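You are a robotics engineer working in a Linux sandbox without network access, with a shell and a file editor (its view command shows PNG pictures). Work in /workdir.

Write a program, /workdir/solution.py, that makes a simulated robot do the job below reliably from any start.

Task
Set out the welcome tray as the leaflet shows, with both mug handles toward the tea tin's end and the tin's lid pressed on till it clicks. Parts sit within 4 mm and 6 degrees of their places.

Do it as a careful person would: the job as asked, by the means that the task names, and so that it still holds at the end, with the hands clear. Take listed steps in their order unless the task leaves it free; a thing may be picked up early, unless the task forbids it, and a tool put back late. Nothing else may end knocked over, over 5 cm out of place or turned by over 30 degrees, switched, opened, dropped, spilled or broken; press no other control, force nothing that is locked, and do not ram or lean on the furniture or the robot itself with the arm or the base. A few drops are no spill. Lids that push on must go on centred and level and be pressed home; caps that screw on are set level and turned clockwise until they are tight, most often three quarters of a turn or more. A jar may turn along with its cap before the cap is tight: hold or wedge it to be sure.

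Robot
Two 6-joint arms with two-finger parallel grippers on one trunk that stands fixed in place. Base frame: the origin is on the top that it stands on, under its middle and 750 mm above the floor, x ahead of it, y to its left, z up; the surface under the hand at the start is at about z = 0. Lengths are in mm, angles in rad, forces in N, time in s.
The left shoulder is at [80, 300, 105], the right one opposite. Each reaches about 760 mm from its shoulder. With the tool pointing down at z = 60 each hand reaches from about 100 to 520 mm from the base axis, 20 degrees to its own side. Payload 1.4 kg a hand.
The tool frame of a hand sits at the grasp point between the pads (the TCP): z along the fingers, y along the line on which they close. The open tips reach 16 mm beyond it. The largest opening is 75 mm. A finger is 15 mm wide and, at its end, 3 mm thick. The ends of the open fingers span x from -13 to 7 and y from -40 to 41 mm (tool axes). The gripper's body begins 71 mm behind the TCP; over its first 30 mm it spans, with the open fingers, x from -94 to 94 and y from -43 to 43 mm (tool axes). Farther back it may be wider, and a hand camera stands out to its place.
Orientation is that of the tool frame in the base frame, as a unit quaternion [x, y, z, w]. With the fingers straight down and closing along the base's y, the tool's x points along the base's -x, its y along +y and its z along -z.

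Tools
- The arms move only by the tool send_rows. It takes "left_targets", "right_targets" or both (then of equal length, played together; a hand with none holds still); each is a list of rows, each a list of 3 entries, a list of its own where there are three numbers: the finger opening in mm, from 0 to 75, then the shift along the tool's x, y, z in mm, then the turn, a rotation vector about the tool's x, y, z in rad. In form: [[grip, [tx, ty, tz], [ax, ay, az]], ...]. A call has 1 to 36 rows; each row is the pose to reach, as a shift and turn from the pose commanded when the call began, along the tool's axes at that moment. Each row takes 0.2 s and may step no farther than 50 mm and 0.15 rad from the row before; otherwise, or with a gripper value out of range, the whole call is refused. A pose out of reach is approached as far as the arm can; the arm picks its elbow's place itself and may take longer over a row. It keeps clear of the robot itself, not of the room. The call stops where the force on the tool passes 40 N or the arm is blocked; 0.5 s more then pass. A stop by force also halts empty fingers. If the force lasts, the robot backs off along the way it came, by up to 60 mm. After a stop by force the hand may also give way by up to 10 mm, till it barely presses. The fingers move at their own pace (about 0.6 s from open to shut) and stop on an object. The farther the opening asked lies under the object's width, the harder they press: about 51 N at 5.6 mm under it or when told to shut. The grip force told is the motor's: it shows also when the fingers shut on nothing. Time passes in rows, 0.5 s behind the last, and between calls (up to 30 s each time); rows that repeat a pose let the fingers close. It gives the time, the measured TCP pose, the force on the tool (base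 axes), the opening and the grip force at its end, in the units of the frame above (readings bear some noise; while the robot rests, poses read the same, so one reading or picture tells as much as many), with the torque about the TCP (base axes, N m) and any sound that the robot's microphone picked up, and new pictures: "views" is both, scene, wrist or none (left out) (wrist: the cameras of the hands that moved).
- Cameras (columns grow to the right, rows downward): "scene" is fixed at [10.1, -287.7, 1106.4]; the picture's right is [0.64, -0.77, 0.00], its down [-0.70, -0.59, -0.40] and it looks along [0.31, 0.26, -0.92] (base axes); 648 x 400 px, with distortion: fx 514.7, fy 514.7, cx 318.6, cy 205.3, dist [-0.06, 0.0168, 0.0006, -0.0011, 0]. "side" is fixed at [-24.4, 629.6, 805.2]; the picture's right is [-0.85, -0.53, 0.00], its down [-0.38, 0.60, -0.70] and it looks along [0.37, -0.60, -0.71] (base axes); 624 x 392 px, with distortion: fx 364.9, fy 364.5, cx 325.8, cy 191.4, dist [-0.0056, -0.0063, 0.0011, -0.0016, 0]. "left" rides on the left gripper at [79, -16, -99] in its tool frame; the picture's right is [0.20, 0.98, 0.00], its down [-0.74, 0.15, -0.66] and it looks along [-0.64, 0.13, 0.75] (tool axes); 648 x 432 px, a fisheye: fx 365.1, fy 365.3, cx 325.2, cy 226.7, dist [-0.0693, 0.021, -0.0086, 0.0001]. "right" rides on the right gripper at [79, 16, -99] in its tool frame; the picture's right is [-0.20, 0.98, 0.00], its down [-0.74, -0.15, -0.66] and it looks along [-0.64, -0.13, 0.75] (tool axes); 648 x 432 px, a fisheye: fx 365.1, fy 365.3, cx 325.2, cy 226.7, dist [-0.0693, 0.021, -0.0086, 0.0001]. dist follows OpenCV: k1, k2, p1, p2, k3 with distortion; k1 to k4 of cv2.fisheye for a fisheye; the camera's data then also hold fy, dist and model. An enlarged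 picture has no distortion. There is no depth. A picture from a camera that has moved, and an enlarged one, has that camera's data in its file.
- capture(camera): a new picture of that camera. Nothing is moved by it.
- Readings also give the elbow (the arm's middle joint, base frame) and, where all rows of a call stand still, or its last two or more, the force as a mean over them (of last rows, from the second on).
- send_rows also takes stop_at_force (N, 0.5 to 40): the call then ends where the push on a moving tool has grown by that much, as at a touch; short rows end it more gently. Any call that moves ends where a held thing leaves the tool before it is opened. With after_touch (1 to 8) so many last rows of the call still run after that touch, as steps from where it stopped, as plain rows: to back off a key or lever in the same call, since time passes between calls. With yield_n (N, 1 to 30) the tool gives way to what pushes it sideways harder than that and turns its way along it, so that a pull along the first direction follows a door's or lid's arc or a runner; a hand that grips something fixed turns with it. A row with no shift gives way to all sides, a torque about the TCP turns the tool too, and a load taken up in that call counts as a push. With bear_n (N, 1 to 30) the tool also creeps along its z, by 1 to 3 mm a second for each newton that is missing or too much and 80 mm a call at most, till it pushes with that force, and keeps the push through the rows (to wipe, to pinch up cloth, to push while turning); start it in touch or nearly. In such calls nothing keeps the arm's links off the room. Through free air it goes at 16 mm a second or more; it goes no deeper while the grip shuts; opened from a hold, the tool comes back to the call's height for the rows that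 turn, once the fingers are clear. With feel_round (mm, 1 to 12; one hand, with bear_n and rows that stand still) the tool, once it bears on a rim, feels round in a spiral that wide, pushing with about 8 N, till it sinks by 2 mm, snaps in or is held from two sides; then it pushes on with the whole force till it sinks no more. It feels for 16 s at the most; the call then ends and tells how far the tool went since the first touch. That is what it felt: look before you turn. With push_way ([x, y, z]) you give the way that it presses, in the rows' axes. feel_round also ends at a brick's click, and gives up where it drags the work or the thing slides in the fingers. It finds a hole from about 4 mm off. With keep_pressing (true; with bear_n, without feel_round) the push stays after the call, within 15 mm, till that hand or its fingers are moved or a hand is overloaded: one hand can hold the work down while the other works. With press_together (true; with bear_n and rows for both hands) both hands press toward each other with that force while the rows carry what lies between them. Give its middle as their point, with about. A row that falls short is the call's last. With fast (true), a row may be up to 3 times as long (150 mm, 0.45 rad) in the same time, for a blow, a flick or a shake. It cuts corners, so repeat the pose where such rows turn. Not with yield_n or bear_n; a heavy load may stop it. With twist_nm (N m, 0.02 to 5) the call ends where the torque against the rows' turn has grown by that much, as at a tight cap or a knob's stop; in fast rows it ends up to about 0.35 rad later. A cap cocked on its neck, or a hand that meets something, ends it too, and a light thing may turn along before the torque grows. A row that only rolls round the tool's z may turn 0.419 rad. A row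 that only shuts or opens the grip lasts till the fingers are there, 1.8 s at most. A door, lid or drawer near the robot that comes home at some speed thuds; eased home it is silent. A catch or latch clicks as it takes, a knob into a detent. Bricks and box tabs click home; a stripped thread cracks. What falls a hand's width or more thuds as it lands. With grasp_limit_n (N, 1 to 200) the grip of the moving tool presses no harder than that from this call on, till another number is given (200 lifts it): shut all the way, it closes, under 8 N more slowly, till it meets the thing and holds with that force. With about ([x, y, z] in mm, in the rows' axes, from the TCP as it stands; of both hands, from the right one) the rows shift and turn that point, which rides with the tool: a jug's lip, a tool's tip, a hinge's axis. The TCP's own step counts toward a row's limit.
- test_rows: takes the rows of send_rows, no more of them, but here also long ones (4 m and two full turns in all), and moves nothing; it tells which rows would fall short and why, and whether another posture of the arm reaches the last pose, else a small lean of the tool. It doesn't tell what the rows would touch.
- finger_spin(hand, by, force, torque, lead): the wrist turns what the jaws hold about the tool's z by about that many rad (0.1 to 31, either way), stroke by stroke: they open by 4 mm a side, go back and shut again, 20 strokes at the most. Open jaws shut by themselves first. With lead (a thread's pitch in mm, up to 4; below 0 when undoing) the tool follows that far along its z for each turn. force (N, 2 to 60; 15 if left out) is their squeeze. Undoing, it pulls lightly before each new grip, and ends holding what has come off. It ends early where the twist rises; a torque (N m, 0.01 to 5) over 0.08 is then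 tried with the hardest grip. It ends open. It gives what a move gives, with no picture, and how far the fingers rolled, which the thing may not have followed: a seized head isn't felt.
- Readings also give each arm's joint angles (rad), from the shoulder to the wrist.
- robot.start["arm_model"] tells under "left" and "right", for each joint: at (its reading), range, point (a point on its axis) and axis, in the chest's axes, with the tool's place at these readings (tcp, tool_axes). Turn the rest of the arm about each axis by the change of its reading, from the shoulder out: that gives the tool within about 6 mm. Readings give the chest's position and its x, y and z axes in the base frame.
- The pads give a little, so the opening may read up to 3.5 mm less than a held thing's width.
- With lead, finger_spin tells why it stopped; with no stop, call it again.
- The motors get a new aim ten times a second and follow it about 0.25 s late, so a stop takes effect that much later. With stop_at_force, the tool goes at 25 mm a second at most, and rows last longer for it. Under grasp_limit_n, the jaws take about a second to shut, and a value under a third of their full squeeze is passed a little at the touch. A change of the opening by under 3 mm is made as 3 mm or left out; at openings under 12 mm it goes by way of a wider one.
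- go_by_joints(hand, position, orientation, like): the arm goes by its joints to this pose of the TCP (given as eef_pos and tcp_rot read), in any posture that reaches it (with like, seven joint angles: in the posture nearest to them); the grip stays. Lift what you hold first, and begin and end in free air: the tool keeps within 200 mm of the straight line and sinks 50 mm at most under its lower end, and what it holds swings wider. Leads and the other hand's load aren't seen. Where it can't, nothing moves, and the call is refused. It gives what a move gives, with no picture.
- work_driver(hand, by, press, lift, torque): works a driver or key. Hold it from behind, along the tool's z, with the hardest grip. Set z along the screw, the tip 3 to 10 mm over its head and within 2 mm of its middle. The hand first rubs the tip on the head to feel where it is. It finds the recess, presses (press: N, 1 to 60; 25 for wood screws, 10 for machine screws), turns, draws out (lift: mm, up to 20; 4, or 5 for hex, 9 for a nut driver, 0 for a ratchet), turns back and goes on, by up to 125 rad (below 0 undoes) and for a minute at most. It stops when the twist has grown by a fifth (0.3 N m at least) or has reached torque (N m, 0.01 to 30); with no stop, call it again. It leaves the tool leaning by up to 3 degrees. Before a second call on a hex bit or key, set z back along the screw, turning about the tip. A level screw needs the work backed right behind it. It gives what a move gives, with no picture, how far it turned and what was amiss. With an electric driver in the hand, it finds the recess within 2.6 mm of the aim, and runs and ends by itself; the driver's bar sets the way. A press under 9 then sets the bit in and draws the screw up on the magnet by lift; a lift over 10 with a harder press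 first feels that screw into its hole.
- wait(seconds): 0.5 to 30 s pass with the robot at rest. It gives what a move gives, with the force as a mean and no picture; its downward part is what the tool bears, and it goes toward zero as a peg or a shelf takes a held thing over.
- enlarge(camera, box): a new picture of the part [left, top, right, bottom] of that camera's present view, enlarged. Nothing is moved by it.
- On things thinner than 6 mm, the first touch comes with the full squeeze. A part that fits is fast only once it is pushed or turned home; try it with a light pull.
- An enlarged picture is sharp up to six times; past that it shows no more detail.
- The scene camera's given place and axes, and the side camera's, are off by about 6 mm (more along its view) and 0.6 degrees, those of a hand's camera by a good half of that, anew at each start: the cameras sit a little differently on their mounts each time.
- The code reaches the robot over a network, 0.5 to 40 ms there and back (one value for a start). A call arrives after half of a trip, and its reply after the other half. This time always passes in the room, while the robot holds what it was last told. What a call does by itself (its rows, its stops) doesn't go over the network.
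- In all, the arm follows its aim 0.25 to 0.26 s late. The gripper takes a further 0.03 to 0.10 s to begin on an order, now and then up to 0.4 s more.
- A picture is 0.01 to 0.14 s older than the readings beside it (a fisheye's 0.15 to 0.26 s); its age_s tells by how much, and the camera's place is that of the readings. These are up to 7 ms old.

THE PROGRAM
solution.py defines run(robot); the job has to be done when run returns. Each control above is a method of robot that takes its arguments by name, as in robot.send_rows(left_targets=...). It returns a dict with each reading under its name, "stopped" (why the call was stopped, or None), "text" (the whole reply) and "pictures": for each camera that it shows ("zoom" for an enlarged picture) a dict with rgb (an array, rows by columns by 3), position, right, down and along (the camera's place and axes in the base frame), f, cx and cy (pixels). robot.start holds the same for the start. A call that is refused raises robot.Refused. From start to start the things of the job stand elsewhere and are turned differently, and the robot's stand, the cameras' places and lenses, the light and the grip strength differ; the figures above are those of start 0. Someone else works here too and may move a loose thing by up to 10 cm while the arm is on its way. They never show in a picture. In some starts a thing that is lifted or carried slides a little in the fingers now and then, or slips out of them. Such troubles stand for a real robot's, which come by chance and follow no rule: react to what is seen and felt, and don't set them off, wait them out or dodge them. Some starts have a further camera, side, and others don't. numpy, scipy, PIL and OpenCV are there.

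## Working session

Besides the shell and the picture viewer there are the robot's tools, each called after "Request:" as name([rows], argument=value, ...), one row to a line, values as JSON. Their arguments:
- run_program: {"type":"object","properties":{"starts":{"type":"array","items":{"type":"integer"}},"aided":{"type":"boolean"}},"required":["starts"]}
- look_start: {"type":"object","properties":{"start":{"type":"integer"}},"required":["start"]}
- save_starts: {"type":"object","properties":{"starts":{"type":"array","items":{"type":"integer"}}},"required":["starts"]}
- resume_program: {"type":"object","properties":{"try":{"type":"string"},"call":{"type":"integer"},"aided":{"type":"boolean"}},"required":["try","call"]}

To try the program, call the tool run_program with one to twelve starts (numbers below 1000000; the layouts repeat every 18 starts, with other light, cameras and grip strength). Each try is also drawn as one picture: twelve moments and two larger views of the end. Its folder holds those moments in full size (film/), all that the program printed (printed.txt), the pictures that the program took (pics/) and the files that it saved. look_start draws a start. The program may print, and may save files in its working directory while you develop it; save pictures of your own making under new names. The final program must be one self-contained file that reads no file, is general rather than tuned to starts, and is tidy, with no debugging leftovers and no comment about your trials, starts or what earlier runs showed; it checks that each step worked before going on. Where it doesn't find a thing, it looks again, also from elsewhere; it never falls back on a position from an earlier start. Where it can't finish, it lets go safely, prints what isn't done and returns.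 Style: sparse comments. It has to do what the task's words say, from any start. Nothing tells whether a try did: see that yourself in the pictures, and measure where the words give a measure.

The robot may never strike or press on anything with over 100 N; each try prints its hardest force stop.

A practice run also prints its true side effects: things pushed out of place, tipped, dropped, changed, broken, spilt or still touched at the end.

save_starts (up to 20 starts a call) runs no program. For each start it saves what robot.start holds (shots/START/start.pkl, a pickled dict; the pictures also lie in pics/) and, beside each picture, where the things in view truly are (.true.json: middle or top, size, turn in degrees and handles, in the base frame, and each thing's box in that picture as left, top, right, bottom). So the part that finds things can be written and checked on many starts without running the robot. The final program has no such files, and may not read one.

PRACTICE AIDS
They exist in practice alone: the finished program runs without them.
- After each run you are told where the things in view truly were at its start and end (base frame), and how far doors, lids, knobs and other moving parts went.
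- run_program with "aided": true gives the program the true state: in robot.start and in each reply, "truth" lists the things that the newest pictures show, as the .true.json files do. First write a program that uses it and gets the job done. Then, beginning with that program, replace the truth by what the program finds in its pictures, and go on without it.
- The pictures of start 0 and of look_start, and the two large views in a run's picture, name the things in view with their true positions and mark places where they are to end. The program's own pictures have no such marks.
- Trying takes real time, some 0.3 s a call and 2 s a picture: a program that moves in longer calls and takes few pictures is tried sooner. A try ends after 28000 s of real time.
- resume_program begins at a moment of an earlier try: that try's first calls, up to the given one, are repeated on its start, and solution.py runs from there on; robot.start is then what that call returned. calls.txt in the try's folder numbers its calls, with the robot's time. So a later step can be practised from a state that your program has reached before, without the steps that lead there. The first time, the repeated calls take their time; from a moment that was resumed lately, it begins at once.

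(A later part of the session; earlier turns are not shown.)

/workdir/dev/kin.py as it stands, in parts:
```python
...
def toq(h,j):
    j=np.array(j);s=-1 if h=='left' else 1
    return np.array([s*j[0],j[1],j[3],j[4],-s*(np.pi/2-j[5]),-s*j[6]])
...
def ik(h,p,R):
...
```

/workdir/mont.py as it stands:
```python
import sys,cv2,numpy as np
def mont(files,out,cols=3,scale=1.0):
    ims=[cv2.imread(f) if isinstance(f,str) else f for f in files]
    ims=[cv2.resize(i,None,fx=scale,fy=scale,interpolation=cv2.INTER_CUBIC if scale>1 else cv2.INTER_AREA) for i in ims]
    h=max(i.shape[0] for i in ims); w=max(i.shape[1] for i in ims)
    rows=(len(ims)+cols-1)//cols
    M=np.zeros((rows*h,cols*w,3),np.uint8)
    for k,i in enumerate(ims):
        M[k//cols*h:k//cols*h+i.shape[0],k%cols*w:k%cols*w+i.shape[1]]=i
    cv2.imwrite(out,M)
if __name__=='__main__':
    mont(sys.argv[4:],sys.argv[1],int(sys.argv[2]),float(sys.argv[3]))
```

```bash
cd /workdir && cat dev/t5.py dev/t6.py dev/exp1.py solution.py | head -500
```

```text
from vis1 import *
import sys
sys.path.insert(0,'.');from mont import mont
np.set_printoptions(precision=2,suppress=True,linewidth=200)
L=lambda p,**k:Shape([((0,0,0),p)],**k)
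def handle(d):
    a=np.linspace(0,np.pi/2,5);x,z1,z0,c=d['hx'],d['hz1'],d['hz0'],d['hc']
    P=[(t,z1) for t in np.linspace(36,x-c,5)[:-1]]+[(x-c+c*np.sin(t),z1-c+c*np.cos(t)) for t in a]+[(x,t) for t in np.linspace(z1-c,z0+c,8)[1:-1]]+[(x-c+c*np.cos(t),z0+c-c*np.sin(t)) for t in a]+[(t,z0) for t in np.linspace(x-c,36,5)[1:]]
    return np.array([(x,0,z) for x,z in P]),d['hr']
SH={
'mug':(lambda d:L([(0,0,0),(d['r0'],0,.5),(d['r'],d['z1'],.5),(d['r'],d['b0'],1),(d['r'],d['b1'],1),(d['r'],d['h']-d['c'],1),(d['r']-d['c'],d['h'],0),(d['ri'],d['h']-d['ci'],1),(d['ri'],5,0),(0,5,0)],tube=handle(d)),dict(r0=31,z1=3,r=34,b0=72,b1=77,h=85,c=1.5,ri=30,ci=1,hx=60,hz1=68,hz0=26,hc=10,hr=4),['h']),
'inf':(lambda d:L([(0,0,0),(d['r0'],0,.5),(d['r'],d['z1'],.5),(d['r'],d['f0'],0),(d['rf'],d['f0'],1),(d['rf'],d['f1'],1),(d['rc'],d['f1'],.5),(d['rc'],d['h'],1),(d['ri'],d['h']-d['ci'],1),(d['ri'],3,0),(0,3,0)]),dict(r0=24,z1=3,r=27,f0=54,rf=33,f1=57,rc=27,h=69,ri=24,ci=1),['h']),
'lid':(lambda d:L([(0,0,0),(d['r0'],0,.5),(d['r1'],d['z1'],0),(d['r1'],d['z2'],0),(d['r'],d['z2'],1),(d['r'],d['z3'],1),(d['rn'],d['z4'],.5),(d['rk'],d['z5'],0),(d['rk'],d['z6'],.5),(d['rt'],d['h'],1),(0,d['h'],0)]),dict(r0=21,r1=24,z1=3,z2=6,r=29,z3=9,rn=7.5,z4=14,rk=9,z5=17,z6=28,rt=6,h=31),['h']),
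'tin':(lambda d:L([(0,0,0),(d['r0'],0,.5),(d['r'],d['z1'],.5),(d['r'],d['z2'],1),(d['rn'],d['z2'],.5),(d['rn'],d['z3'],.5),(d['rt'],d['h'],1),(0,d['h'],0)]),dict(r0=24,z1=2,r=26,z2=58,rn=24.5,z3=68,rt=23,h=70),['h']),
'cap':(lambda d:L([(0,0,0),(d['r'],0,1),(d['r'],d['z1'],1),(d['rt'],d['h'],.5),(0,d['h'],0)]),dict(r=27.5,z1=14,rt=26.5,h=15),['h']),
'bot':(lambda d:L([(0,0,0),(d['r0'],0,.5),(d['r'],d['z1'],.5),(d['r'],d['z2'],0),(d['rn'],d['z3'],0),(d['rn'],d['z4'],0),(d['rc'],d['z4'],1),(d['rc'],d['h'],1),(0,d['h'],0)]),dict(r0=24,z1=3,r=27,z2=105,rn=11.5,z3=144,z4=150,rc=13,h=164),['h']),
'board':(lambda d:Shape([],rect(d['a'],d['b'],d['h'],1)+rect(d['a'],d['b'],d['z0'],1),[[(-d['a'],-d['b'],d['z0']),(d['a'],d['b'],d['h'])]]),dict(a=100,b=135,h=8,z0=0),['h']),
}
def tray2(d):
    la=[]
    for (x,y),r in zip([(-60,52),(60,52),(-120,-42),(0,-42),(125,-42)],[d['rb']]*2+[d['rb']+7]*2+[d['rb']-1]):
        la.append(((x,y,0),[(r+d['w'],d['fl'],.5),(r+d['w'],d['top'],1),(r+d['c'],d['top'],1),(r,d['top']-d['cz'],1),(r,d['fl'],.5)]))
    a,b,t,h=d['a'],d['b'],d['t'],d['h']
    return Shape(la,rect(a,b,h,1)+rect(a-t,b-t,h,1)+rect(a,b,d['z0'],1)+rect(a-t,b-t,d['fl'],.5),
        [[(-a,-b,0),(a,t-b,h)],[(-a,b-t,0),(a,b,h)],[(-a,-b,0),(t-a,b,h)],[(a-t,-b,0),(a,b,h)]])
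SH['tray']=(tray2,dict(rb=28,w=5.3,c=1.7,cz=2,fl=10,top=21.5,a=178,b=98,t=5.2,h=22,z0=4),['h'])
B=[]
def add(k,x,y,z,yaw=0):
    b=Body(SH[k][0](SH[k][1]),[x,y,z],Rz(np.radians(yaw)));b.k=k;B.append(b)
add('tray',324,11,0,-97);add('board',355,335,0,-90);add('board',355,-325,0,-90)
add('mug',263+14.5,281+3.9,8,-165);add('mug',264+13,392-7.5,8,150);add('inf',377,285,8);add('inf',377,385,8);add('lid',458,335,8);add('lid',314,-410,8)
add('bot',449,-234,8);add('bot',418,-395,8);add('tin',365,-258,8);add('cap',275,-227,8)
D=pickle.load(open('dev/pnp2.pkl','rb'))
Y={'left':(np.radians([0.8,-0.2,.8,3.1,.16,.53]),[-2.2,.4,.6],[9,-3,-3.8]),'right':(np.radians([.46,-.05,.55,-1.94,.06,-.55]),[2.9,.8,-4.5],[-2.8,-4.3,2.5])}
def prior(h,rd,v):
    tp=np.array(rd[h+'_eef_pos']);tR=Ro.from_quat(rd[h+'_tcp_rot']).as_matrix();a,Bm=fk(h,ik(h,tp,tR)+Y[h][0])
    return a+Y[h][2]+Bm@(tR.T@(v.p-tp)+Y[h][1]),Bm@tR.T@v.R
if __name__=='__main__':
  V=[]
  for f,I in (('runs/006_start6/log.pkl',range(23)),('runs/007_start6/log.pkl',(0,1,2,3,4,5,16,17,18,19,20,21))):
    Lg=pickle.load(open(f,'rb'))
    for i in I:
        h,rd,pic,_=Lg[i]
        if h[-1]=='z':
            v=View(pic);par=V[-1];v.p,v.R=par.p,par.R
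            g=np.stack(np.meshgrid(np.arange(v.rgb.shape[1]),np.arange(v.rgb.shape[0])),-1).reshape(-1,2)
            v.mask=look(par.mask,par.project(v.p+100*v.ray(g))).reshape(v.rgb.shape[:2]);h=h[:-1]
            stat=fit([v],B,{v:(v.p,v.R,[.5,.5,.5,.002,.002,.002])},(4,3,2));v.z=1
        else:
            v=handview(pic,h);v.p,v.R=p0,R0=prior(h,rd,v);v.z=0
            nudge(v,shake(v,B,v,np.array([3,3,3,.01,.01,.01]),top=1)[0])
            stat=fit([v],B,{v:(p0,R0,[5,5,5,.02,.02,.02])},(3,2,1.5,1.5))
        v.h=h;v.rd=rd;V.append(v)
  for st,h,rd,pic,p,R in D[:44:3]:
    v=handview(pic,h);v.p,v.R=p,R;v.z=0;v.h=h;v.rd=rd;V.append(v)
  pri={v:(v.p,v.R,[3,3,3,.01,.01,.01]) for v in V}
  for b in B: pri[b]=(b.p,b.R,[2,2,.3 if b.k=='tray' else .01,.0003,.0003,.02]) 
  for b in B[1:3]: pri[b]=(b.p,b.R,[.5,.5,.01,.0003,.0003,.005])
  fit(V,B,pri,(3,2))
  class Multi:
    def __init__(s): s.E=[Extra(m,d,[x for x in d if x not in fx],[b for b in B if b.k==k]) for k,(m,d,fx) in SH.items()];s.n=sum(e.n for e in s.E)
    def jac(s,*a): return np.hstack([e.jac(*a) for e in s.E])
    def step(s,x):
        for e in s.E: e.step(np.clip(x[:e.n],-1,1));x=x[e.n:]
  stat=fit(V,B,pri,(3,3,2,2,2,1.5,1.5,1.5,1,1,1),extra=Multi())
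  for k,(m,d,fx) in SH.items(): print(k,{a:round(x,1) for a,x in d.items()},np.mean([s for (v,b),s in stat.items() if b.k==k],0))
  for b in B: print(b.k,b.p,np.degrees(rotvec(b.R))[2].round(1))
  pickle.dump(({k:x[1] for k,x in SH.items()},[(b.p,b.R) for b in B],[(v.pic,v.mask,v.p,v.R,v.h,v.rd,v.z) for v in V]),open('dev/shapes.pkl','wb'))
  mont([draw(v,B,1)[::-1,::-1] for v in V if v.z],'v/a.png',3,1)
from t5 import *
Lg=pickle.load(open('runs/007_start6/log.pkl','rb'))
def truetool(h,rd):
    tp=np.array(rd[h+'_eef_pos']);tR=Ro.from_quat(rd[h+'_tcp_rot']).as_matrix();a,Bm=fk(h,ik(h,tp,tR)+Y[h][0]);return a+Y[h][2],Bm
def ortho(v,p,R,ax,fix,lo,hi,s=4):
    a=np.arange(lo[0],hi[0],1/s);z=np.arange(lo[1],hi[1],1/s);A,Z=np.meshgrid(a,z)
    X=np.stack([A,A*0+fix,Z] if ax==0 else [A*0+fix,A,Z],-1)@R.T+p
    im=cv2.remap(v.rgb,v.project(X).astype(np.float32),None,cv2.INTER_CUBIC)[...,::-1];im=(255*(im/255)**.55).astype(np.uint8).copy()
    for t in range(-200,200,20):
        x=int((t-lo[0])*s);y=int((t-lo[1])*s);c=(0,0,255) if t==0 else (0,200,200)
        cv2.line(im,(x,0),(x,9999),c,1);cv2.line(im,(0,y),(9999,y),c,1);cv2.putText(im,str(t),(x+2,12),0,.4,(255,255,255));cv2.putText(im,str(t),(2,y-2),0,.4,(255,255,255))
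    return im
ims=[]
for i,ax,fix,lo,hi in ((8,0,-40,(-110,-170),(110,25)),(11,1,0,(-80,-170),(80,25))):
    v=View(Lg[i][2]);v.p,v.R=prior('right',Lg[i][1],v);p,R=truetool('left',Lg[i][1]);print((v.p-p)@R)
    ims.append(ortho(v,p,R,ax,fix,lo,hi))
top=np.hstack(ims)
A=pickle.load(open('runs/005_start6/log.pkl','rb'))
im=cv2.resize((255*(A[23][2]['rgb'][130:,40:570,::-1]/255)**.6).astype(np.uint8),None,fx=2.868,fy=2.868,interpolation=cv2.INTER_CUBIC)
cv2.imwrite('v/a.png',np.vstack([top,im[:,:top.shape[1]]]))
import numpy as np
from scipy.spatial.transform import Rotation as Ro
def rot(v): return Ro.from_rotvec(v).as_matrix()
def rotvec(R): return Ro.from_matrix(R).as_rotvec()
def Rx(a): c,s=np.cos(a),np.sin(a); return np.array([[1,0,0],[0,c,-s],[0,s,c]])
def Ry(a): c,s=np.cos(a),np.sin(a); return np.array([[c,0,s],[0,1,0],[-s,0,c]])
def Rz(a): c,s=np.cos(a),np.sin(a); return np.array([[c,-s,0],[s,c,0],[0,0,1]])
DOWN=np.diag([-1.,1,-1])
LO=np.array([-2.58,-1.535,0.035,-1.535,-1.535,-2.059]);HI=np.array([2.58,2.059,3.054,1.535,1.535,2.059])
FORE=np.hypot(245,60);FA=np.arctan2(60,245)
def base(h): return np.array([60.,300 if h=='left' else -300,105])
def toq(h,j):
    j=np.array(j);s=-1 if h=='left' else 1
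    return np.array([s*j[0],j[1],j[3],j[4],-s*(np.pi/2-j[5]),-s*j[6]])
def fk(h,q,full=False):
    R=Rz(q[0]);p=base(h);P=[p];A=[R[:,2]]
    p=p+R@[20,0,0];P.append(p);A.append(R[:,1]);R=R@Ry(q[1])
    p=p+R@[0,0,264];P.append(p);A.append(R[:,1]);R=R@Ry(q[2])
    p=p+R@[-60,0,245];P.append(p);A.append(R[:,1]);R=R@Ry(q[3])
    p=p+R@[0,0,74];P.append(p);A.append(R[:,0]);R=R@Rx(q[4])
    P.append(p);A.append(R[:,2]);R=R@Rz(-q[5])
    p=p+R@[44,0,166.26]
    return (p,R,np.array(P),np.array(A)) if full else (p,R)
def ik(h,p,R):
    W=p-R@[44,0,166.26]-base(h)
    q0=np.arctan2(W[1],W[0]);M=Rz(-q0)@R;z=M[:,2]
    q4=-np.arcsin(np.clip(z[1],-1,1));pit=np.arctan2(z[0],z[2])%(2*np.pi)
    N=(Ry(pit)@Rx(q4)).T@M;q5=-np.arctan2(N[1,0],N[0,0])
    r=np.hypot(W[0],W[1])-20-74*np.sin(pit);zz=W[2]-74*np.cos(pit)
    c=(r*r+zz*zz-264**2-FORE**2)/(2*264*FORE)
    if abs(c)>1: return None
    e=np.arccos(c);q1=np.arctan2(r,zz)-np.arctan2(FORE*np.sin(e),264+FORE*np.cos(e));q2=e+FA
    return np.array([q0,q1,q2,pit-q1-q2,q4,q5])
def margin(q):
    return -1 if q is None else min((q-LO).min(),(HI-q).min(),q[2]-FA-0.2)
def tool(yaw,tilt,side=0): return Rz(yaw)@Rx(side)@Ry(-tilt)@DOWN
import pickle
class A:
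    def __init__(s,robot):
        s.r=robot;s.last=robot.start;s.cmd={};s.grip={'left':75,'right':75};s.log=[]
        for h in s.grip: s.cmd[h]=s.pose(h)
    def pose(s,h): return np.array(s.last[h+'_eef_pos']),Ro.from_quat(s.last[h+'_tcp_rot']).as_matrix()
    def jmove(s,h,p,R,hold=1):
        p0,R0=s.cmd[h];q0=ik(h,p0,R0);q1=ik(h,p,R)
        n=int(max(np.abs(q1-q0).max()/0.08,np.linalg.norm(p-p0)/30,np.linalg.norm(rotvec(R0.T@R))/0.1))+1
        if n>30:
            s.jmove(h,*fk(h,(q0+q1)/2),0);return s.jmove(h,p,R,hold)
        rows=[]
        for t in list(np.linspace(0,1,n+1)[1:])+[1]*hold:
            a,B=fk(h,q0+(q1-q0)*t);rows.append([s.grip[h],(R0.T@(a-p0)).tolist(),rotvec(R0.T@B).tolist()])
        s.last=s.r.send_rows(**{h+'_targets':rows});s.cmd[h]=(p,R)
        s.show(h)
    def show(s,h):
        p,R=s.cmd[h];a,B=s.pose(h)
        print(h,s.last['time_s'],p,'err',a-p,np.degrees(rotvec(B@R.T)),'dq',1000*(toq(h,s.last[h+'_joint angles'])-ik(h,p,R)),s.last[h+'_contact_force'],s.last['stopped'])
    def snap(s,h):
        r=s.r.capture(camera=h)
        s.log.append((h,{k:v for k,v in s.last.items() if k!='pictures'},r['pictures'][h],s.cmd[h]))
def run(robot):
    np.set_printoptions(precision=1,suppress=True,linewidth=200)
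    a=A(robot);rng=np.random.default_rng(1)
    home={h:(base(h)+[230,0,135],tool(0,0.6)) for h in a.grip}
    for h in a.grip:
        p,R=a.cmd[h];a.jmove(h,p+[0,0,110],Ry(-0.5)@R if h=='left' else tool(np.arctan2(p[1]+300,p[0]-60),0.5))
        p,R=home[h]
        a.last=robot.go_by_joints(hand=h,position=p.tolist(),orientation=Ro.from_matrix(R).as_quat().tolist());a.cmd[h]=home[h];a.show(h)
    print(a.last['text'])
    a.log.append(('scene',None,robot.capture(camera='scene')['pictures']['scene'],None))
    tray=np.array([324,11,15.])
    for h in a.grip:
        k=0
        while k<22:
            sg=1 if h=='left' else -1
            p=np.array([rng.uniform(150,420),sg*rng.uniform(-80,200),rng.uniform(70,260)])
            if abs(p[1])>100 and p[2]<(170 if h=='left' else 220): continue
            az=np.arctan2(p[1]-300*sg,p[0]-60)
            R=tool(az+rng.uniform(-1.6,1.6),rng.uniform(-0.6,0.5),rng.uniform(-0.4,0.4))
            if margin(ik(h,p,R))<0.08: continue
            c=p+R@[79,-16*sg,-99];al=R@[-0.64,0.13*sg,0.75];d=tray-c
            if al@d/np.linalg.norm(d)<0.88: continue
            a.jmove(h,p,R);a.snap(h);k+=1
        print('small steps')
        for d in ([1,0,0],)*4+([-1,0,0],)*6+([0,1,0],)*4+([0,-1,0],)*6+([0,0,1],)*4+([0,0,-1],)*6:
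            p=p+d;a.jmove(h,p,R,0)
        a.jmove(h,np.array([250,sg*100,250.]),tool(-sg*0.8,0.6));a.jmove(h,*home[h])
        for g in (75,50,20,0):
            a.grip[h]=g;a.jmove(h,*home[h],hold=5);a.snap(h)
    pickle.dump(a.log,open('log.pkl','wb'))
import numpy as np
from scipy.spatial.transform import Rotation as Ro
def rot(v): return Ro.from_rotvec(v).as_matrix()
def rotvec(R): return Ro.from_matrix(R).as_rotvec()
def Rx(a): c,s=np.cos(a),np.sin(a); return np.array([[1,0,0],[0,c,-s],[0,s,c]])
def Ry(a): c,s=np.cos(a),np.sin(a); return np.array([[c,0,s],[0,1,0],[-s,0,c]])
def Rz(a): c,s=np.cos(a),np.sin(a); return np.array([[c,-s,0],[s,c,0],[0,0,1]])
DOWN=np.diag([-1.,1,-1])
LO=np.array([-2.58,-1.535,0.035,-1.535,-1.535,-2.059]);HI=np.array([2.58,2.059,3.054,1.535,1.535,2.059])
FORE=np.hypot(245,60);FA=np.arctan2(60,245)
def base(h): return np.array([60.,300 if h=='left' else -300,105])
def toq(h,j):
    j=np.array(j);s=-1 if h=='left' else 1
    return np.array([s*j[0],j[1],j[3],j[4],-s*(np.pi/2-j[5]),-s*j[6]])
def fk(h,q,full=False):
    R=Rz(q[0]);p=base(h);P=[p];A=[R[:,2]]
    p=p+R@[20,0,0];P.append(p);A.append(R[:,1]);R=R@Ry(q[1])
    p=p+R@[0,0,264];P.append(p);A.append(R[:,1]);R=R@Ry(q[2])
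    p=p+R@[-60,0,245];P.append(p);A.append(R[:,1]);R=R@Ry(q[3])
    p=p+R@[0,0,74];P.append(p);A.append(R[:,0]);R=R@Rx(q[4])
    P.append(p);A.append(R[:,2]);R=R@Rz(-q[5])
    p=p+R@[44,0,166.26]
    return (p,R,np.array(P),np.array(A)) if full else (p,R)
def ik(h,p,R):
    W=p-R@[44,0,166.26]-base(h)
    q0=np.arctan2(W[1],W[0]);M=Rz(-q0)@R;z=M[:,2]
    q4=-np.arcsin(np.clip(z[1],-1,1));pit=np.arctan2(z[0],z[2])%(2*np.pi)
    N=(Ry(pit)@Rx(q4)).T@M;q5=-np.arctan2(N[1,0],N[0,0])
    r=np.hypot(W[0],W[1])-20-74*np.sin(pit);zz=W[2]-74*np.cos(pit)
    c=(r*r+zz*zz-264**2-FORE**2)/(2*264*FORE)
    if abs(c)>1: return None
    e=np.arccos(c);q1=np.arctan2(r,zz)-np.arctan2(FORE*np.sin(e),264+FORE*np.cos(e));q2=e+FA
    return np.array([q0,q1,q2,pit-q1-q2,q4,q5])
def margin(q):
    return -1 if q is None else min((q-LO).min(),(HI-q).min(),q[2]-FA-0.2)
def tool(yaw,tilt,side=0): return Rz(yaw)@Rx(side)@Ry(-tilt)@DOWN
import pickle
class A:
    def __init__(s,robot):
        s.r=robot;s.last=robot.start;s.cmd={};s.grip={'left':75,'right':75};s.log=[]
        for h in s.grip: s.cmd[h]=s.pose(h)
    def pose(s,h): return np.array(s.last[h+'_eef_pos']),Ro.from_quat(s.last[h+'_tcp_rot']).as_matrix()
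    def jmove(s,h,p,R,hold=1):
        p0,R0=s.cmd[h];q0=ik(h,p0,R0);q1=ik(h,p,R)
        n=int(max(np.abs(q1-q0).max()/0.08,np.linalg.norm(p-p0)/30,np.linalg.norm(rotvec(R0.T@R))/0.1))+1
        if n>30:
            s.jmove(h,*fk(h,(q0+q1)/2),0);return s.jmove(h,p,R,hold)
        rows=[]
        for t in list(np.linspace(0,1,n+1)[1:])+[1]*hold:
            a,B=fk(h,q0+(q1-q0)*t);rows.append([s.grip[h],(R0.T@(a-p0)).tolist(),rotvec(R0.T@B).tolist()])
        s.last=s.r.send_rows(**{h+'_targets':rows});s.cmd[h]=(p,R)
    def show(s,h):
        p,R=s.cmd[h];a,B=s.pose(h)
        print(h,s.last['time_s'],p,'err',a-p,np.degrees(rotvec(B@R.T)),'dq',1000*(toq(h,s.last[h+'_joint angles'])-ik(h,p,R)),s.last[h+'_contact_force'],s.last['stopped'])
    def snap(s,h):
        r=s.r.capture(camera=h)
        s.log.append((h,{k:v for k,v in s.last.items() if k!='pictures'},r['pictures'][h],s.cmd[h]))
def run(robot):
    np.set_printoptions(precision=1,suppress=True,linewidth=200)
    a=A(robot);rng=np.random.default_rng(1)
    home={h:(base(h)+[230,0,135],tool(0,0.6)) for h in a.grip}
    for h in a.grip:
        p,R=a.cmd[h];a.jmove(h,p+[0,0,110],Ry(-0.5)@R if h=='left' else tool(np.arctan2(p[1]+300,p[0]-60),0.5))
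        p,R=home[h]
        a.last=robot.go_by_joints(hand=h,position=p.tolist(),orientation=Ro.from_matrix(R).as_quat().tolist());a.cmd[h]=home[h];a.show(h)
    def zoom(h,T,r):
        pic=a.log[-1][2] if a.log[-1][0]==h else [l for l in a.log if l[0]==h][-1][2]
        Y=np.array([pic['right'],pic['down'],pic['along']])@(np.array(T)-pic['position'])
        t=np.arctan2(np.hypot(*Y[:2]),Y[2]);u=Y[:2]/np.hypot(*Y[:2])*t*(1-.069*t*t)*365+[325,227];w=r*365/np.linalg.norm(Y)
        box=np.clip([u[0]-1.5*w,u[1]-w,u[0]+1.5*w,u[1]+w],0,[648,432]*2).astype(int).tolist()
        a.log.append((h+'z',a.log[-1][1],robot.enlarge(camera=h,box=box)['pictures']['zoom'],None))
    def point(h,T,yaw,tilt,d,dirn=(-0.62,0.12,0.77)):
        sg=1 if h=='left' else -1;R=tool(yaw,tilt);c=np.array(T)-R@(np.array(dirn)*[1,sg,1])*d;p=c-R@[79,-16*sg,-99]
        print(h,p,margin(ik(h,p,R)));a.jmove(h,p,R);a.snap(h)
    a.jmove('right',np.array([200,-150,220.]),tool(0,0.5))
    a.jmove('right',np.array([260,0,150.]),tool(1.,0.6))
    point('right',[377,285,50],1.35,.7,260);zoom('right',[377,285,45],55)
    point('right',[458,335,30],1.25,.72,340);zoom('right',[458,335,22],35)
    point('right',[255,281,55],1.7,.7,260);zoom('right',[250,281,50],65)
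    a.jmove('right',np.array([200,-150,200.]),tool(1.,0.6))
    T=np.array([300,80,170.])
    point('right',T+[0,0,50],1.45,.95,330,(-.7,.14,.7))
    for g,yaw,tilt in ((75,0,.2),(75,-1.57,.2),(30,-1.57,.2)):
        a.grip['left']=g;a.jmove('left',T,tool(yaw,tilt),3);a.snap('right');zoom('right',T+[0,0,40],70);a.snap('left')
    a.grip['left']=75
    a.jmove('right',np.array([200,-200,220.]),tool(0,0.5));a.jmove('right',*home['right'])
    point('left',[365,-258,50],-1.3,.7,260);zoom('left',[365,-258,45],55)
    point('left',[449,-234,90],-1.1,.8,300);zoom('left',[449,-234,90],100)
    point('left',[275,-227,25],-1.4,.6,260);zoom('left',[275,-227,16],35)
    pickle.dump(a.log,open('log.pkl','wb'))
```

View /workdir/v/a.png

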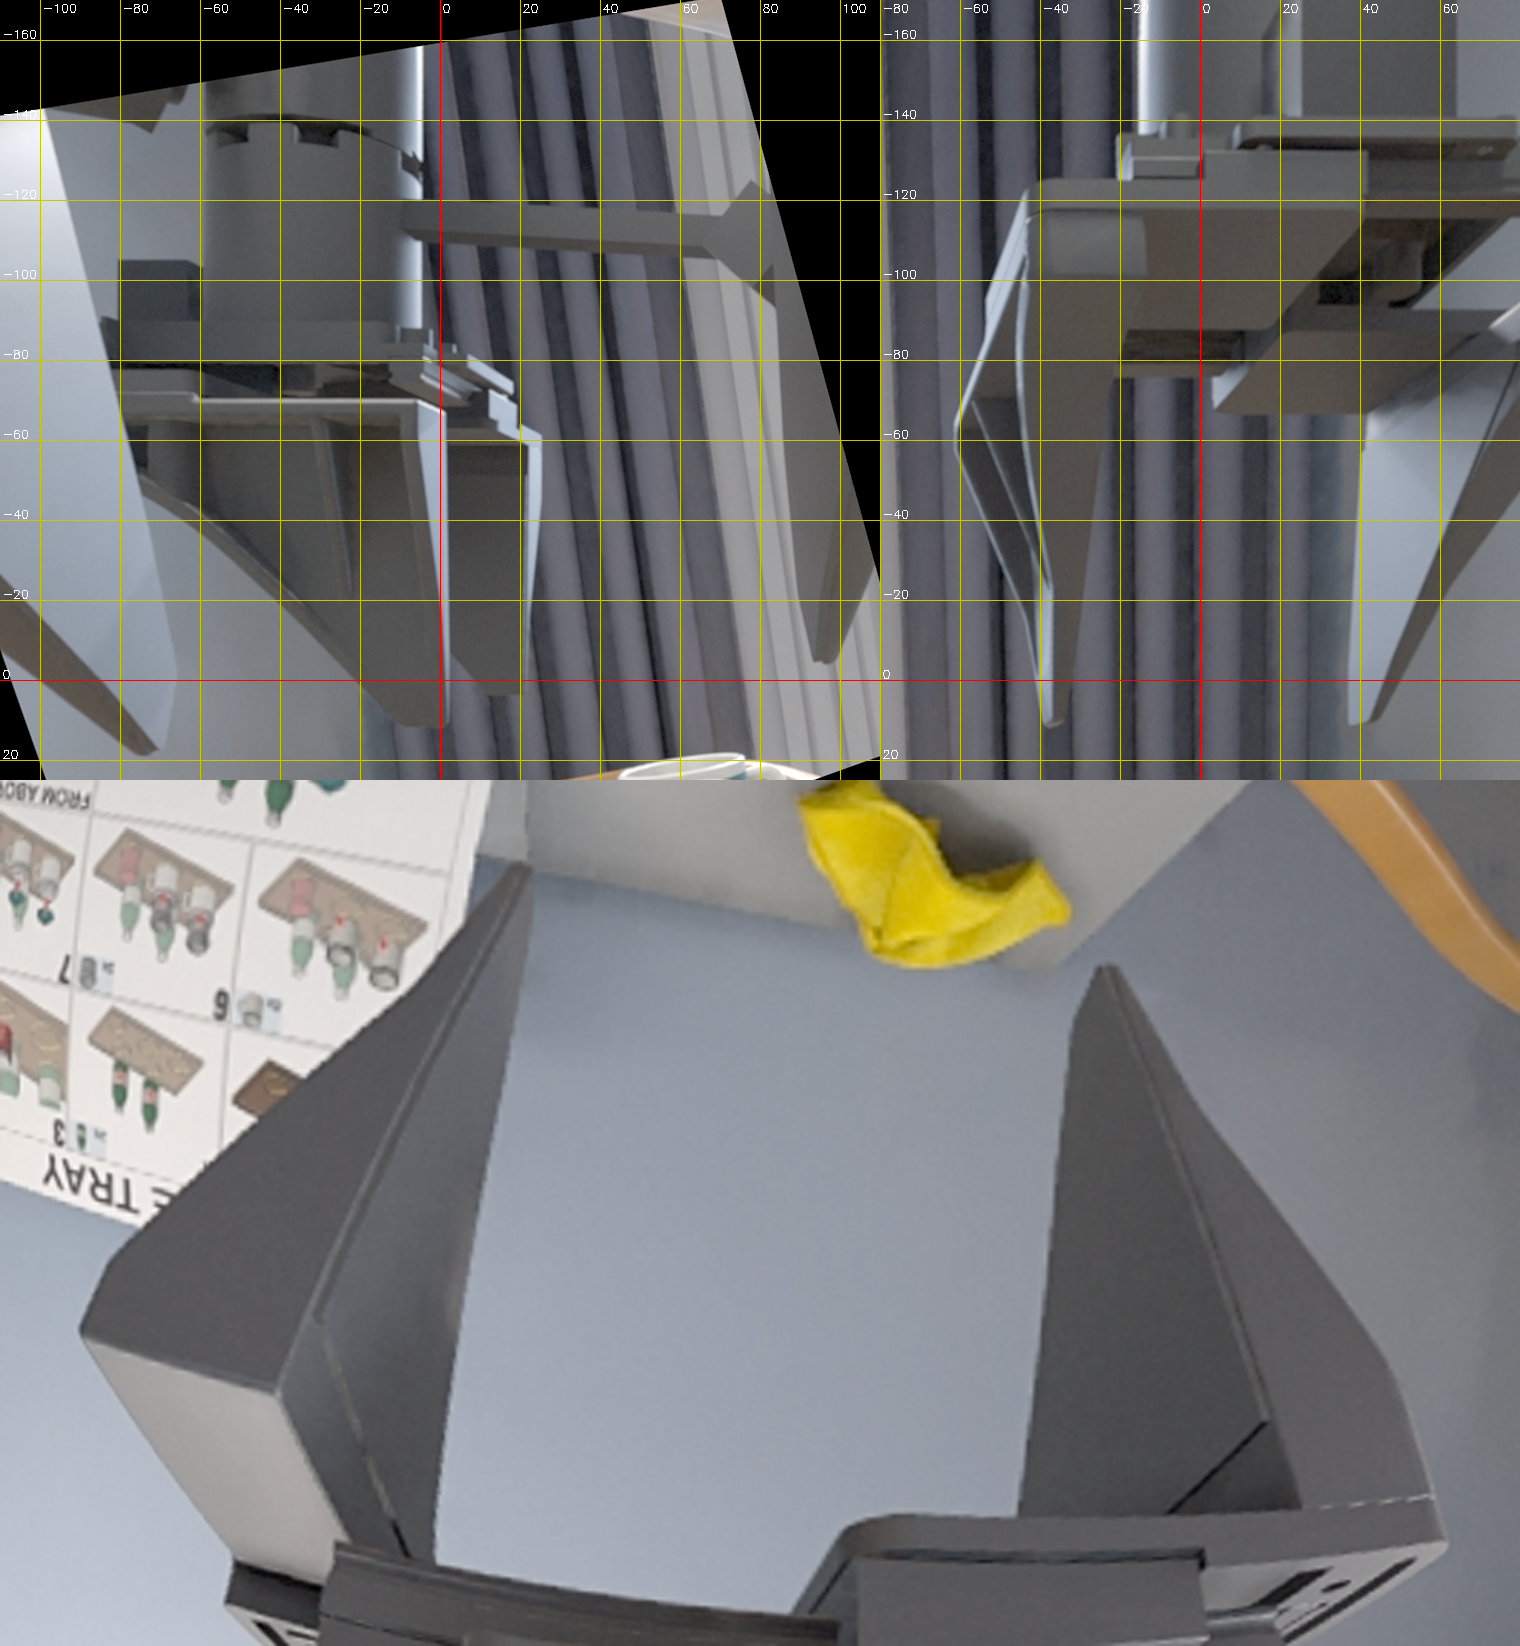

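```bash
cd /workdir && sed -n '1,4p' runs/005_start6/printed.txt | cut -c1-220; grep -n "small steps" runs/005_start6/printed.txt; awk '/small steps/{c++} c==1' runs/005_start6/printed.txt | head -32 | cut -c1-170; python3 - <<'E'
import pickle,numpy as np,sys
sys.path.insert(0,'dev')
from kin import *
np.set_printoptions(precision=1,suppress=True,linewidth=200)
for f in ('runs/005_start6/log.pkl','runs/005_start24/log.pkl'):
  L=pickle.load(open(f,'rb'))
  for h in ('left','right'):
    l=[x for x in L if x[0]==h][:22]
    qc=np.array([ik(h,*x[3]) for x in l]);qr=np.array([toq(h,x[1][h+'_joint angles']) for x in l])
    s=np.sign(np.diff(qc,axis=0));e=1000*(qr-qc)[1:]
    out=[]
    for j in range(6):
        A=np.c_[s[:,j],np.ones(len(s))];c=np.linalg.lstsq(A,e[:,j],rcond=None)[0];out.append((c[0],c[1],np.std(e[:,j]-A@c)))
    print(h);print(np.array(out).T)
print(L[1][1]);print({k:v for k,v in L[1][2].items() if k!='rgb'})
E
```

```text
left 2.0 [397.7 296.5 225.7] err [ 0.1  0.9 -0.8] [-0.   0.4 -0. ] dq [ 3.4  7.1 -5.9  6.3 -0.3 -4.4] [4.1, -0.6, 3.2] None
left 3.0 [290. 300. 240.] err [ 0.  -0.2  0.5] [-0.   0.4  0.1] dq [ -0.    9.2 -10.    8.2  -0.2   3. ] [1.9, -1.0, 3.2] None
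right 5.5 [ 253.9 -480.   230.9] err [ 0.1  0.4 -0.6] [-0.   0.6  0.3] dq [ 6.2  4.7 -3.8  6.4  7.2  3. ] [1.3, -0.7, 1.0] None
right 6.7 [ 290. -300.  240.] err [ 1.6 -0.8  0.8] [ 0.1 -0.2  0. ] dq [-7.   2.2 -3.  -3.8 -4.8  5. ] [-0.6, -2.0, 0.8] None
48:small steps
107:small steps
small steps
left 88.4 [257.2 131.1 191.9] err [-0.6  0.1 -2.7] [-0.   0.1 -0.5] dq [-0.  -1.8 12.8 -8.9  1.5 -8.1] [-3.7, 1.7, -3.2] None
left 89.1 [258.2 131.1 191.9] err [-0.5 -0.4 -1.2] [-0.1 -0.1 -0.4] dq [-2.1 -2.   7.  -5.2  1.2 -4. ] [-1.1, 0.0, -1.1] None
left 89.8 [259.2 131.1 191.9] err [-0.9  0.2 -0.6] [-0.1  0.  -0.2] dq [-1.1 -3.2  5.2 -2.5  2.8 -4. ] [-1.4, 0.6, -1.3] None
left 90.6 [260.2 131.1 191.9] err [-0.7  0.1 -1. ] [ 0.1  0.  -0.2] dq [-1.2 -1.4  6.5 -2.8  2.5 -1.9] [-1.7, 0.0, -1.2] None
left 91.3 [259.2 131.1 191.9] err [-0.2  0.1 -1. ] [-0.   0.2 -0.2] dq [ 0.9  1.8  1.2 -0.5  0.8 -4. ] [-0.8, 0.4, -0.3] None
left 92.0 [258.2 131.1 191.9] err [ 0.8  0.1 -0.9] [-0.   0.2 -0.2] dq [ 2.9  5.  -2.  -0.2  3.2 -6. ] [0.6, -0.6, 0.3] None
left 92.7 [257.2 131.1 191.9] err [ 1.6 -0.2 -0.8] [-0.   0.2 -0.2] dq [ 3.   8.2 -5.2  0.1  1.5 -6.1] [0.7, -1.1, 0.6] None
left 93.4 [256.2 131.1 191.9] err [ 2.  -0.8 -0.3] [-0.   0.2 -0.2] dq [ 2.1  9.4 -8.4  0.4  1.8 -5.1] [1.5, 0.6, 1.2] None
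left 94.1 [255.2 131.1 191.9] err [ 2.  -0.9  0.3] [-0.1  0.  -0.2] dq [ 2.2  9.6 -9.5  0.6  2.2 -5.2] [1.2, 0.2, 0.7] None
left 94.8 [254.2 131.1 191.9] err [ 1.  -0.8  0.6] [-0.1  0.  -0.2] dq [ 0.3  7.8 -8.7  4.9  2.5 -3.3] [3.5, -1.5, 3.1] None
left 95.6 [254.2 132.1 191.9] err [ 1.1 -0.7 -0. ] [ 0.   0.3 -0.1] dq [ 1.3  9.8 -9.7  4.4  2.  -2.3] [1.1, -1.7, 0.2] None
left 96.3 [254.2 133.1 191.9] err [ 1.2 -1.3 -0. ] [ 0.   0.3 -0. ] dq [  0.3   9.9 -11.7   4.    1.5   0.7] [0.9, -0.9, 0.7] None
left 97.0 [254.2 134.1 191.9] err [ 0.2 -0.9 -0. ] [ 0.   0.3 -0.1] dq [-1.8  6.9 -6.7  3.6  3.  -0.3] [-1.7, 0.9, -1.1] None
left 97.7 [254.2 135.1 191.9] err [ 1.  -0.8 -0. ] [0.1 0.2 0. ] dq [ 1.2  6.9 -6.7  3.1  2.6 -0.3] [0.1, -1.5, 0.7] None
left 98.4 [254.2 134.1 191.9] err [ 0.5 -0.4 -0.1] [ 0.1  0.2 -0.2] dq [ 0.2  6.9 -4.7  3.6  1.  -3.3] [-2.3, 2.0, -2.5] None
left 99.1 [254.2 133.1 191.9] err [ 0.3  0.5 -0.1] [ 0.1  0.2 -0.2] dq [ 1.3  2.9 -2.7  4.   1.5 -4.3] [1.0, 0.0, 0.9] None
left 99.9 [254.2 132.1 191.9] err [-0.1  0.9 -0. ] [ 0.   0.3 -0.1] dq [ 3.3  0.8 -0.7  4.4  2.  -6.3] [0.4, -1.5, 1.8] None
left 100.6 [254.2 131.1 191.9] err [-0.3  1.5 -0.1] [ 0.   0.3 -0.3] dq [ 4.3  0.8  1.3  4.9  2.5 -7.3] [-0.3, 1.4, -0.1] None
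left 101.3 [254.2 130.1 191.9] err [-0.7  2.2 -0.1] [ 0.   0.3 -0.3] dq [ 5.3 -1.3  3.3  5.3  3.  -8.3] [-1.1, 0.9, -0.1] None
left 102.0 [254.2 129.1 191.9] err [-1.1  1.5 -0.2] [ 0.   0.4 -0.3] dq [ 3.2 -2.4  3.4  5.7  3.5 -6.3] [1.5, -0.4, 1.1] None
left 102.7 [254.2 129.1 192.9] err [-1.   1.5 -1.2] [ 0.   0.4 -0.3] dq [ 3.2 -3.4  7.5  1.6  3.5 -8.3] [-0.6, 1.2, 0.1] None
left 103.5 [254.2 129.1 193.9] err [-1.1  0.6 -0.6] [-0.1  0.  -0.2] dq [ 1.2 -4.4  5.6 -1.5  3.5 -4.3] [-0.1, -0.1, 1.4] None
left 104.2 [254.2 129.1 194.9] err [-1.   0.4 -0.8] [-0.1  0.  -0.2] dq [ 1.2 -1.5  4.8 -1.6  3.5 -4.3] [-3.1, 2.9, -3.8] None
left 104.9 [254.2 129.1 195.9] err [-1.1  1.3 -0.9] [-0.   0.2 -0.1] dq [ 3.2 -4.6  9.  -0.7  3.5 -6.3] [-1.1, 0.4, 0.2] None
left 105.6 [254.2 129.1 194.9] err [-0.9  1.3 -0.2] [-0.   0.2 -0.1] dq [ 3.2 -1.5  3.8  3.4  3.5 -6.3] [-1.6, 0.7, -1.0] None
left 106.3 [254.2 129.1 193.9] err [-0.1  1.3 -0.1] [-0.2  0.1  0. ] dq [ 5.2 -2.4  1.6  0.5  3.5 -6.3] [1.4, -1.9, 1.8] None
left 107.0 [254.2 129.1 192.9] err [-0.5  0.8  0.8] [-0.   0.2 -0.1] dq [ 3.2  0.6 -3.5  4.6  3.5 -4.3] [0.2, 0.5, 0.8] None
left 107.7 [254.2 129.1 191.9] err [-0.4  0.7  0.5] [ 0.   0.3 -0.1] dq [ 3.2  1.6 -1.6  5.7  3.5 -4.3] [0.4, -0.4, -0.2] None
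left 108.5 [254.2 129.1 190.9] err [-0.3  0.2 -0.5] [ 0.   0.3 -0.3] dq [ 1.2  0.6  2.3  2.8  3.5 -4.3] [1.0, 0.5, 0.1] None
left 109.2 [254.2 129.1 189.9] err [0.1 0.6 0.4] [ 0.   0.3 -0.1] dq [ 3.2  3.6 -2.8  6.9  3.5 -4.3] [-0.5, -0.7, 0.3] None
left 111.1 [250. 100. 250.] err [-0.1  0.8  0.1] [0.1 0.4 0.3] dq [ 3.9  3.8 -7.1  7.6  2.7  2.5] [0.5, 0.5, -1.1] None
left
[[-2.7 -5.9 -6.5 -4.1 -4.1 -6.1]
 [ 0.5 -0.6  0.5  0.4 -0.4  0.3]
 [ 2.3  4.   5.1  3.7  2.6  3.5]]
right
[[-3.4 -6.8 -5.8 -3.8 -4.2 -5. ]
 [-0.1 -1.2  4.3 -2.3  0.2  0.4]
 [ 2.1  3.6  5.9  3.9  2.7  3. ]]
left
[[-2.7 -5.  -6.2 -4.1 -4.3 -4.4]
 [-0.7 -1.   0.6  0.3 -0.6  1.3]
 [ 2.   3.8  3.   3.6  2.4  2.4]]
right
[[-3.  -5.8 -4.6 -2.6 -5.  -5. ]
 [-0.2 -0.8  1.9 -1.4 -0.1  1.1]
 [ 2.4  3.5  5.3  3.4  3.   3.8]]
{'stopped': None, 'text': "time_s: 12.0\nleft_eef_pos: [392.1, 42.4, 182.1]\nleft_tcp_rot: [0.878, 0.443, 0.015, 0.181]\nleft_contact_force: [-1.6, 1.3, -2.0]\nleft_wrist_torque: [0.02, -0.01, 0.05]\nleft_width: 75.0\nleft_grip_force: 0.1\nleft_joint angles: [0.723, 0.283, 0.0, 1.311, 1.197, 1.466, -1.464]\nleft_elbow: [130.0, 237.9, 359.1]\nright_eef_pos: [290.5, -299.0, 240.2]\nright_tcp_rot: [-0.002, 0.955, 0.003, 0.296]\nright_contact_force: [0.4, -0.3, 1.2]\nright_wrist_torque: [0.05, 0.0, 0.01]\nright_width: 75.0\nright_grip_force: 0.1\nright_joint angles: [0.0, -0.436, 0.0, 1.756, 1.222, 1.564, -0.003]\nright_elbow: [-31.0, -299.9, 343.9]\nleft joints allow a turn about the tool's z of: [0.524, -3.665]\nchest position: [-0.1, -0.2, 105.0]\nchest axes: [[1.0, 0.0, 0.0], [0.0, 1.0, 0.0], [0.0, 0.0, 1.0]]", 'time_s': 12.0, 'left_eef_pos': [392.1, 42.4, 182.1], 'left_tcp_rot': [0.878, 0.443, 0.015, 0.181], 'left_contact_force': [-1.6, 1.3, -2.0], 'left_wrist_torque': [0.02, -0.01, 0.05], 'left_width':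 75.0, 'left_grip_force': 0.1, 'left_joint angles': [0.723, 0.283, 0.0, 1.311, 1.197, 1.466, -1.464], 'left_elbow': [130.0, 237.9, 359.1], 'right_eef_pos': [290.5, -299.0, 240.2], 'right_tcp_rot': [-0.002, 0.955, 0.003, 0.296], 'right_contact_force': [0.4, -0.3, 1.2], 'right_wrist_torque': [0.05, 0.0, 0.01], 'right_width': 75.0, 'right_grip_force': 0.1, 'right_joint angles': [0.0, -0.436, 0.0, 1.756, 1.222, 1.564, -0.003], 'right_elbow': [-31.0, -299.9, 343.9], "left joints allow a turn about the tool's z of": [0.524, -3.665], 'chest position': [-0.1, -0.2, 105.0], 'chest axes': [[1.0, 0.0, 0.0], [0.0, 1.0, 0.0], [0.0, 0.0, 1.0]]}
{'position': array([409.3, 143.8, 259.3]), 'right': array([ 0.9, -0.4,  0.3]), 'down': array([-0.5, -0.5,  0.8]), 'along': array([-0.1, -0.8, -0.6]), 'f': 365.1, 'cx': 325.2, 'cy': 226.7, 'fy': 365.3, 'dist': array([-0.1,  0. , -0. ,  0. ]), 'model': 'fisheye', 'age_s': 0.23}
```

```bash
cd /workdir && python3 - <<'E'
from mont import mont
mont([f'shots/{s}/pics/000_scene.png' for s in (0,1,2,4,8,12,13,16,17)],'v/a.png',3,1)
E
ls shots/0 shots/0/pics; python3 -c "
import json;d=json.load(open('/workdir/shots/2/pics/000_scene.true.json'));print(json.dumps(d)[:2500])"
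```

```text
shots/0:
pics
start.pkl

shots/0/pics:
000_left.json
000_left.png
000_left.true.json
000_right.json
000_right.png
000_right.true.json
000_scene.json
000_scene.png
000_scene.true.json
000_side.json
000_side.png
000_side.true.json
{"time_s": 0.0, "things": [{"name": "welcome tray", "centre": [294.0, 36.0, 11.0], "size": [356.0, 196.0, 22.0], "yaw": 107.0, "tilt": 0, "foot_top_z": [0.0, 22.0], "box": [260, 160, 343, 263]}, {"name": "infuser mug", "centre": [214.0, 333.0, 51.0], "size": [98.0, 68.0, 85.0], "yaw": -162.0, "tilt": 0, "foot_top_z": [8.0, 93.0], "handles": [[173.0, 320.0, 63.0]], "box": [310, 289, 339, 312]}, {"name": "tea infuser", "centre": [327.0, 344.0, 43.0], "size": [66.0, 64.0, 69.0], "yaw": 93.0, "tilt": 0, "foot_top_z": [8.0, 77.0], "box": [279, 292, 300, 313]}, {"name": "infuser lid", "centre": [255.0, -377.0, 24.0], "size": [58.0, 58.0, 31.0], "yaw": -87.0, "tilt": 0, "foot_top_z": [8.0, 39.0], "box": [303, 101, 319, 115]}, {"name": "mineral water bottle", "centre": [410.0, -266.0, 90.0], "size": [54.0, 54.0, 164.0], "yaw": -105.0, "tilt": 0, "foot_top_z": [8.0, 172.0], "box": [258, 110, 276, 142]}, {"name": "infuser mug", "centre": [208.0, 444.0, 51.0], "size": [98.0, 68.0, 85.0], "yaw": 153.0, "tilt": 0, "foot_top_z": [8.0, 93.0], "handles": [[170.0, 464.0, 63.0]], "box": [312, 321, 341, 344]}, {"name": "tea infuser", "centre": [321.0, 444.0, 43.0], "size": [66.0, 64.0, 69.0], "yaw": 93.0, "tilt": 0, "foot_top_z": [8.0, 77.0], "box": [280, 324, 301, 346]}, {"name": "infuser lid", "centre": [405.0, 399.0, 24.0], "size": [58.0, 58.0, 31.0], "yaw": 93.0, "tilt": 0, "foot_top_z": [8.0, 39.0], "box": [256, 312, 274, 331]}, {"name": "mineral water bottle", "centre": [400.0, -364.0, 90.0], "size": [54.0, 54.0, 164.0], "yaw": 102.0, "tilt": 0,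 "foot_top_z": [8.0, 172.0], "box": [261, 93, 268, 111]}, {"name": "tea tin", "centre": [312.0, -258.0, 43.0], "size": [52.0, 52.0, 70.0], "yaw": -84.0, "tilt": 0, "foot_top_z": [8.0, 78.0], "box": [287, 124, 302, 144]}, {"name": "tin lid", "centre": [225.0, -292.0, 16.0], "size": [55.0, 55.0, 15.0], "yaw": 96.0, "tilt": 0, "foot_top_z": [8.0, 23.0], "box": [312, 121, 326, 136]}, {"name": "bottle board", "centre": [317.0, -302.0, 4.0], "size": [200.0, 270.0, 8.0], "yaw": -84.0, "tilt": 0, "foot_top_z": [0.0, 8.0], "box": [256, 101, 333, 156]}, {"name": "mug board", "centre": [302.0, 393.0, 4.0], "size": [200.0, 270.0, 8.0], "yaw": -87.0, "tilt": 0, "foot_top_z": [0.0, 8.0], "box": [255, 287, 342, 354]}, {"name": "duster", "centre": [587.0, 435.0, 19.0], "corners": [[509.0, 422.0, 35.0], [527.0, 366.0, 20.0], [673.0, 464.0, 9.0], [618.0, 534.0, 2.0]], "top_z": 55.0, "own_corners": [[545.0, 437.0, 2.0], [530.0, 369.0, 18.0], [527.
```

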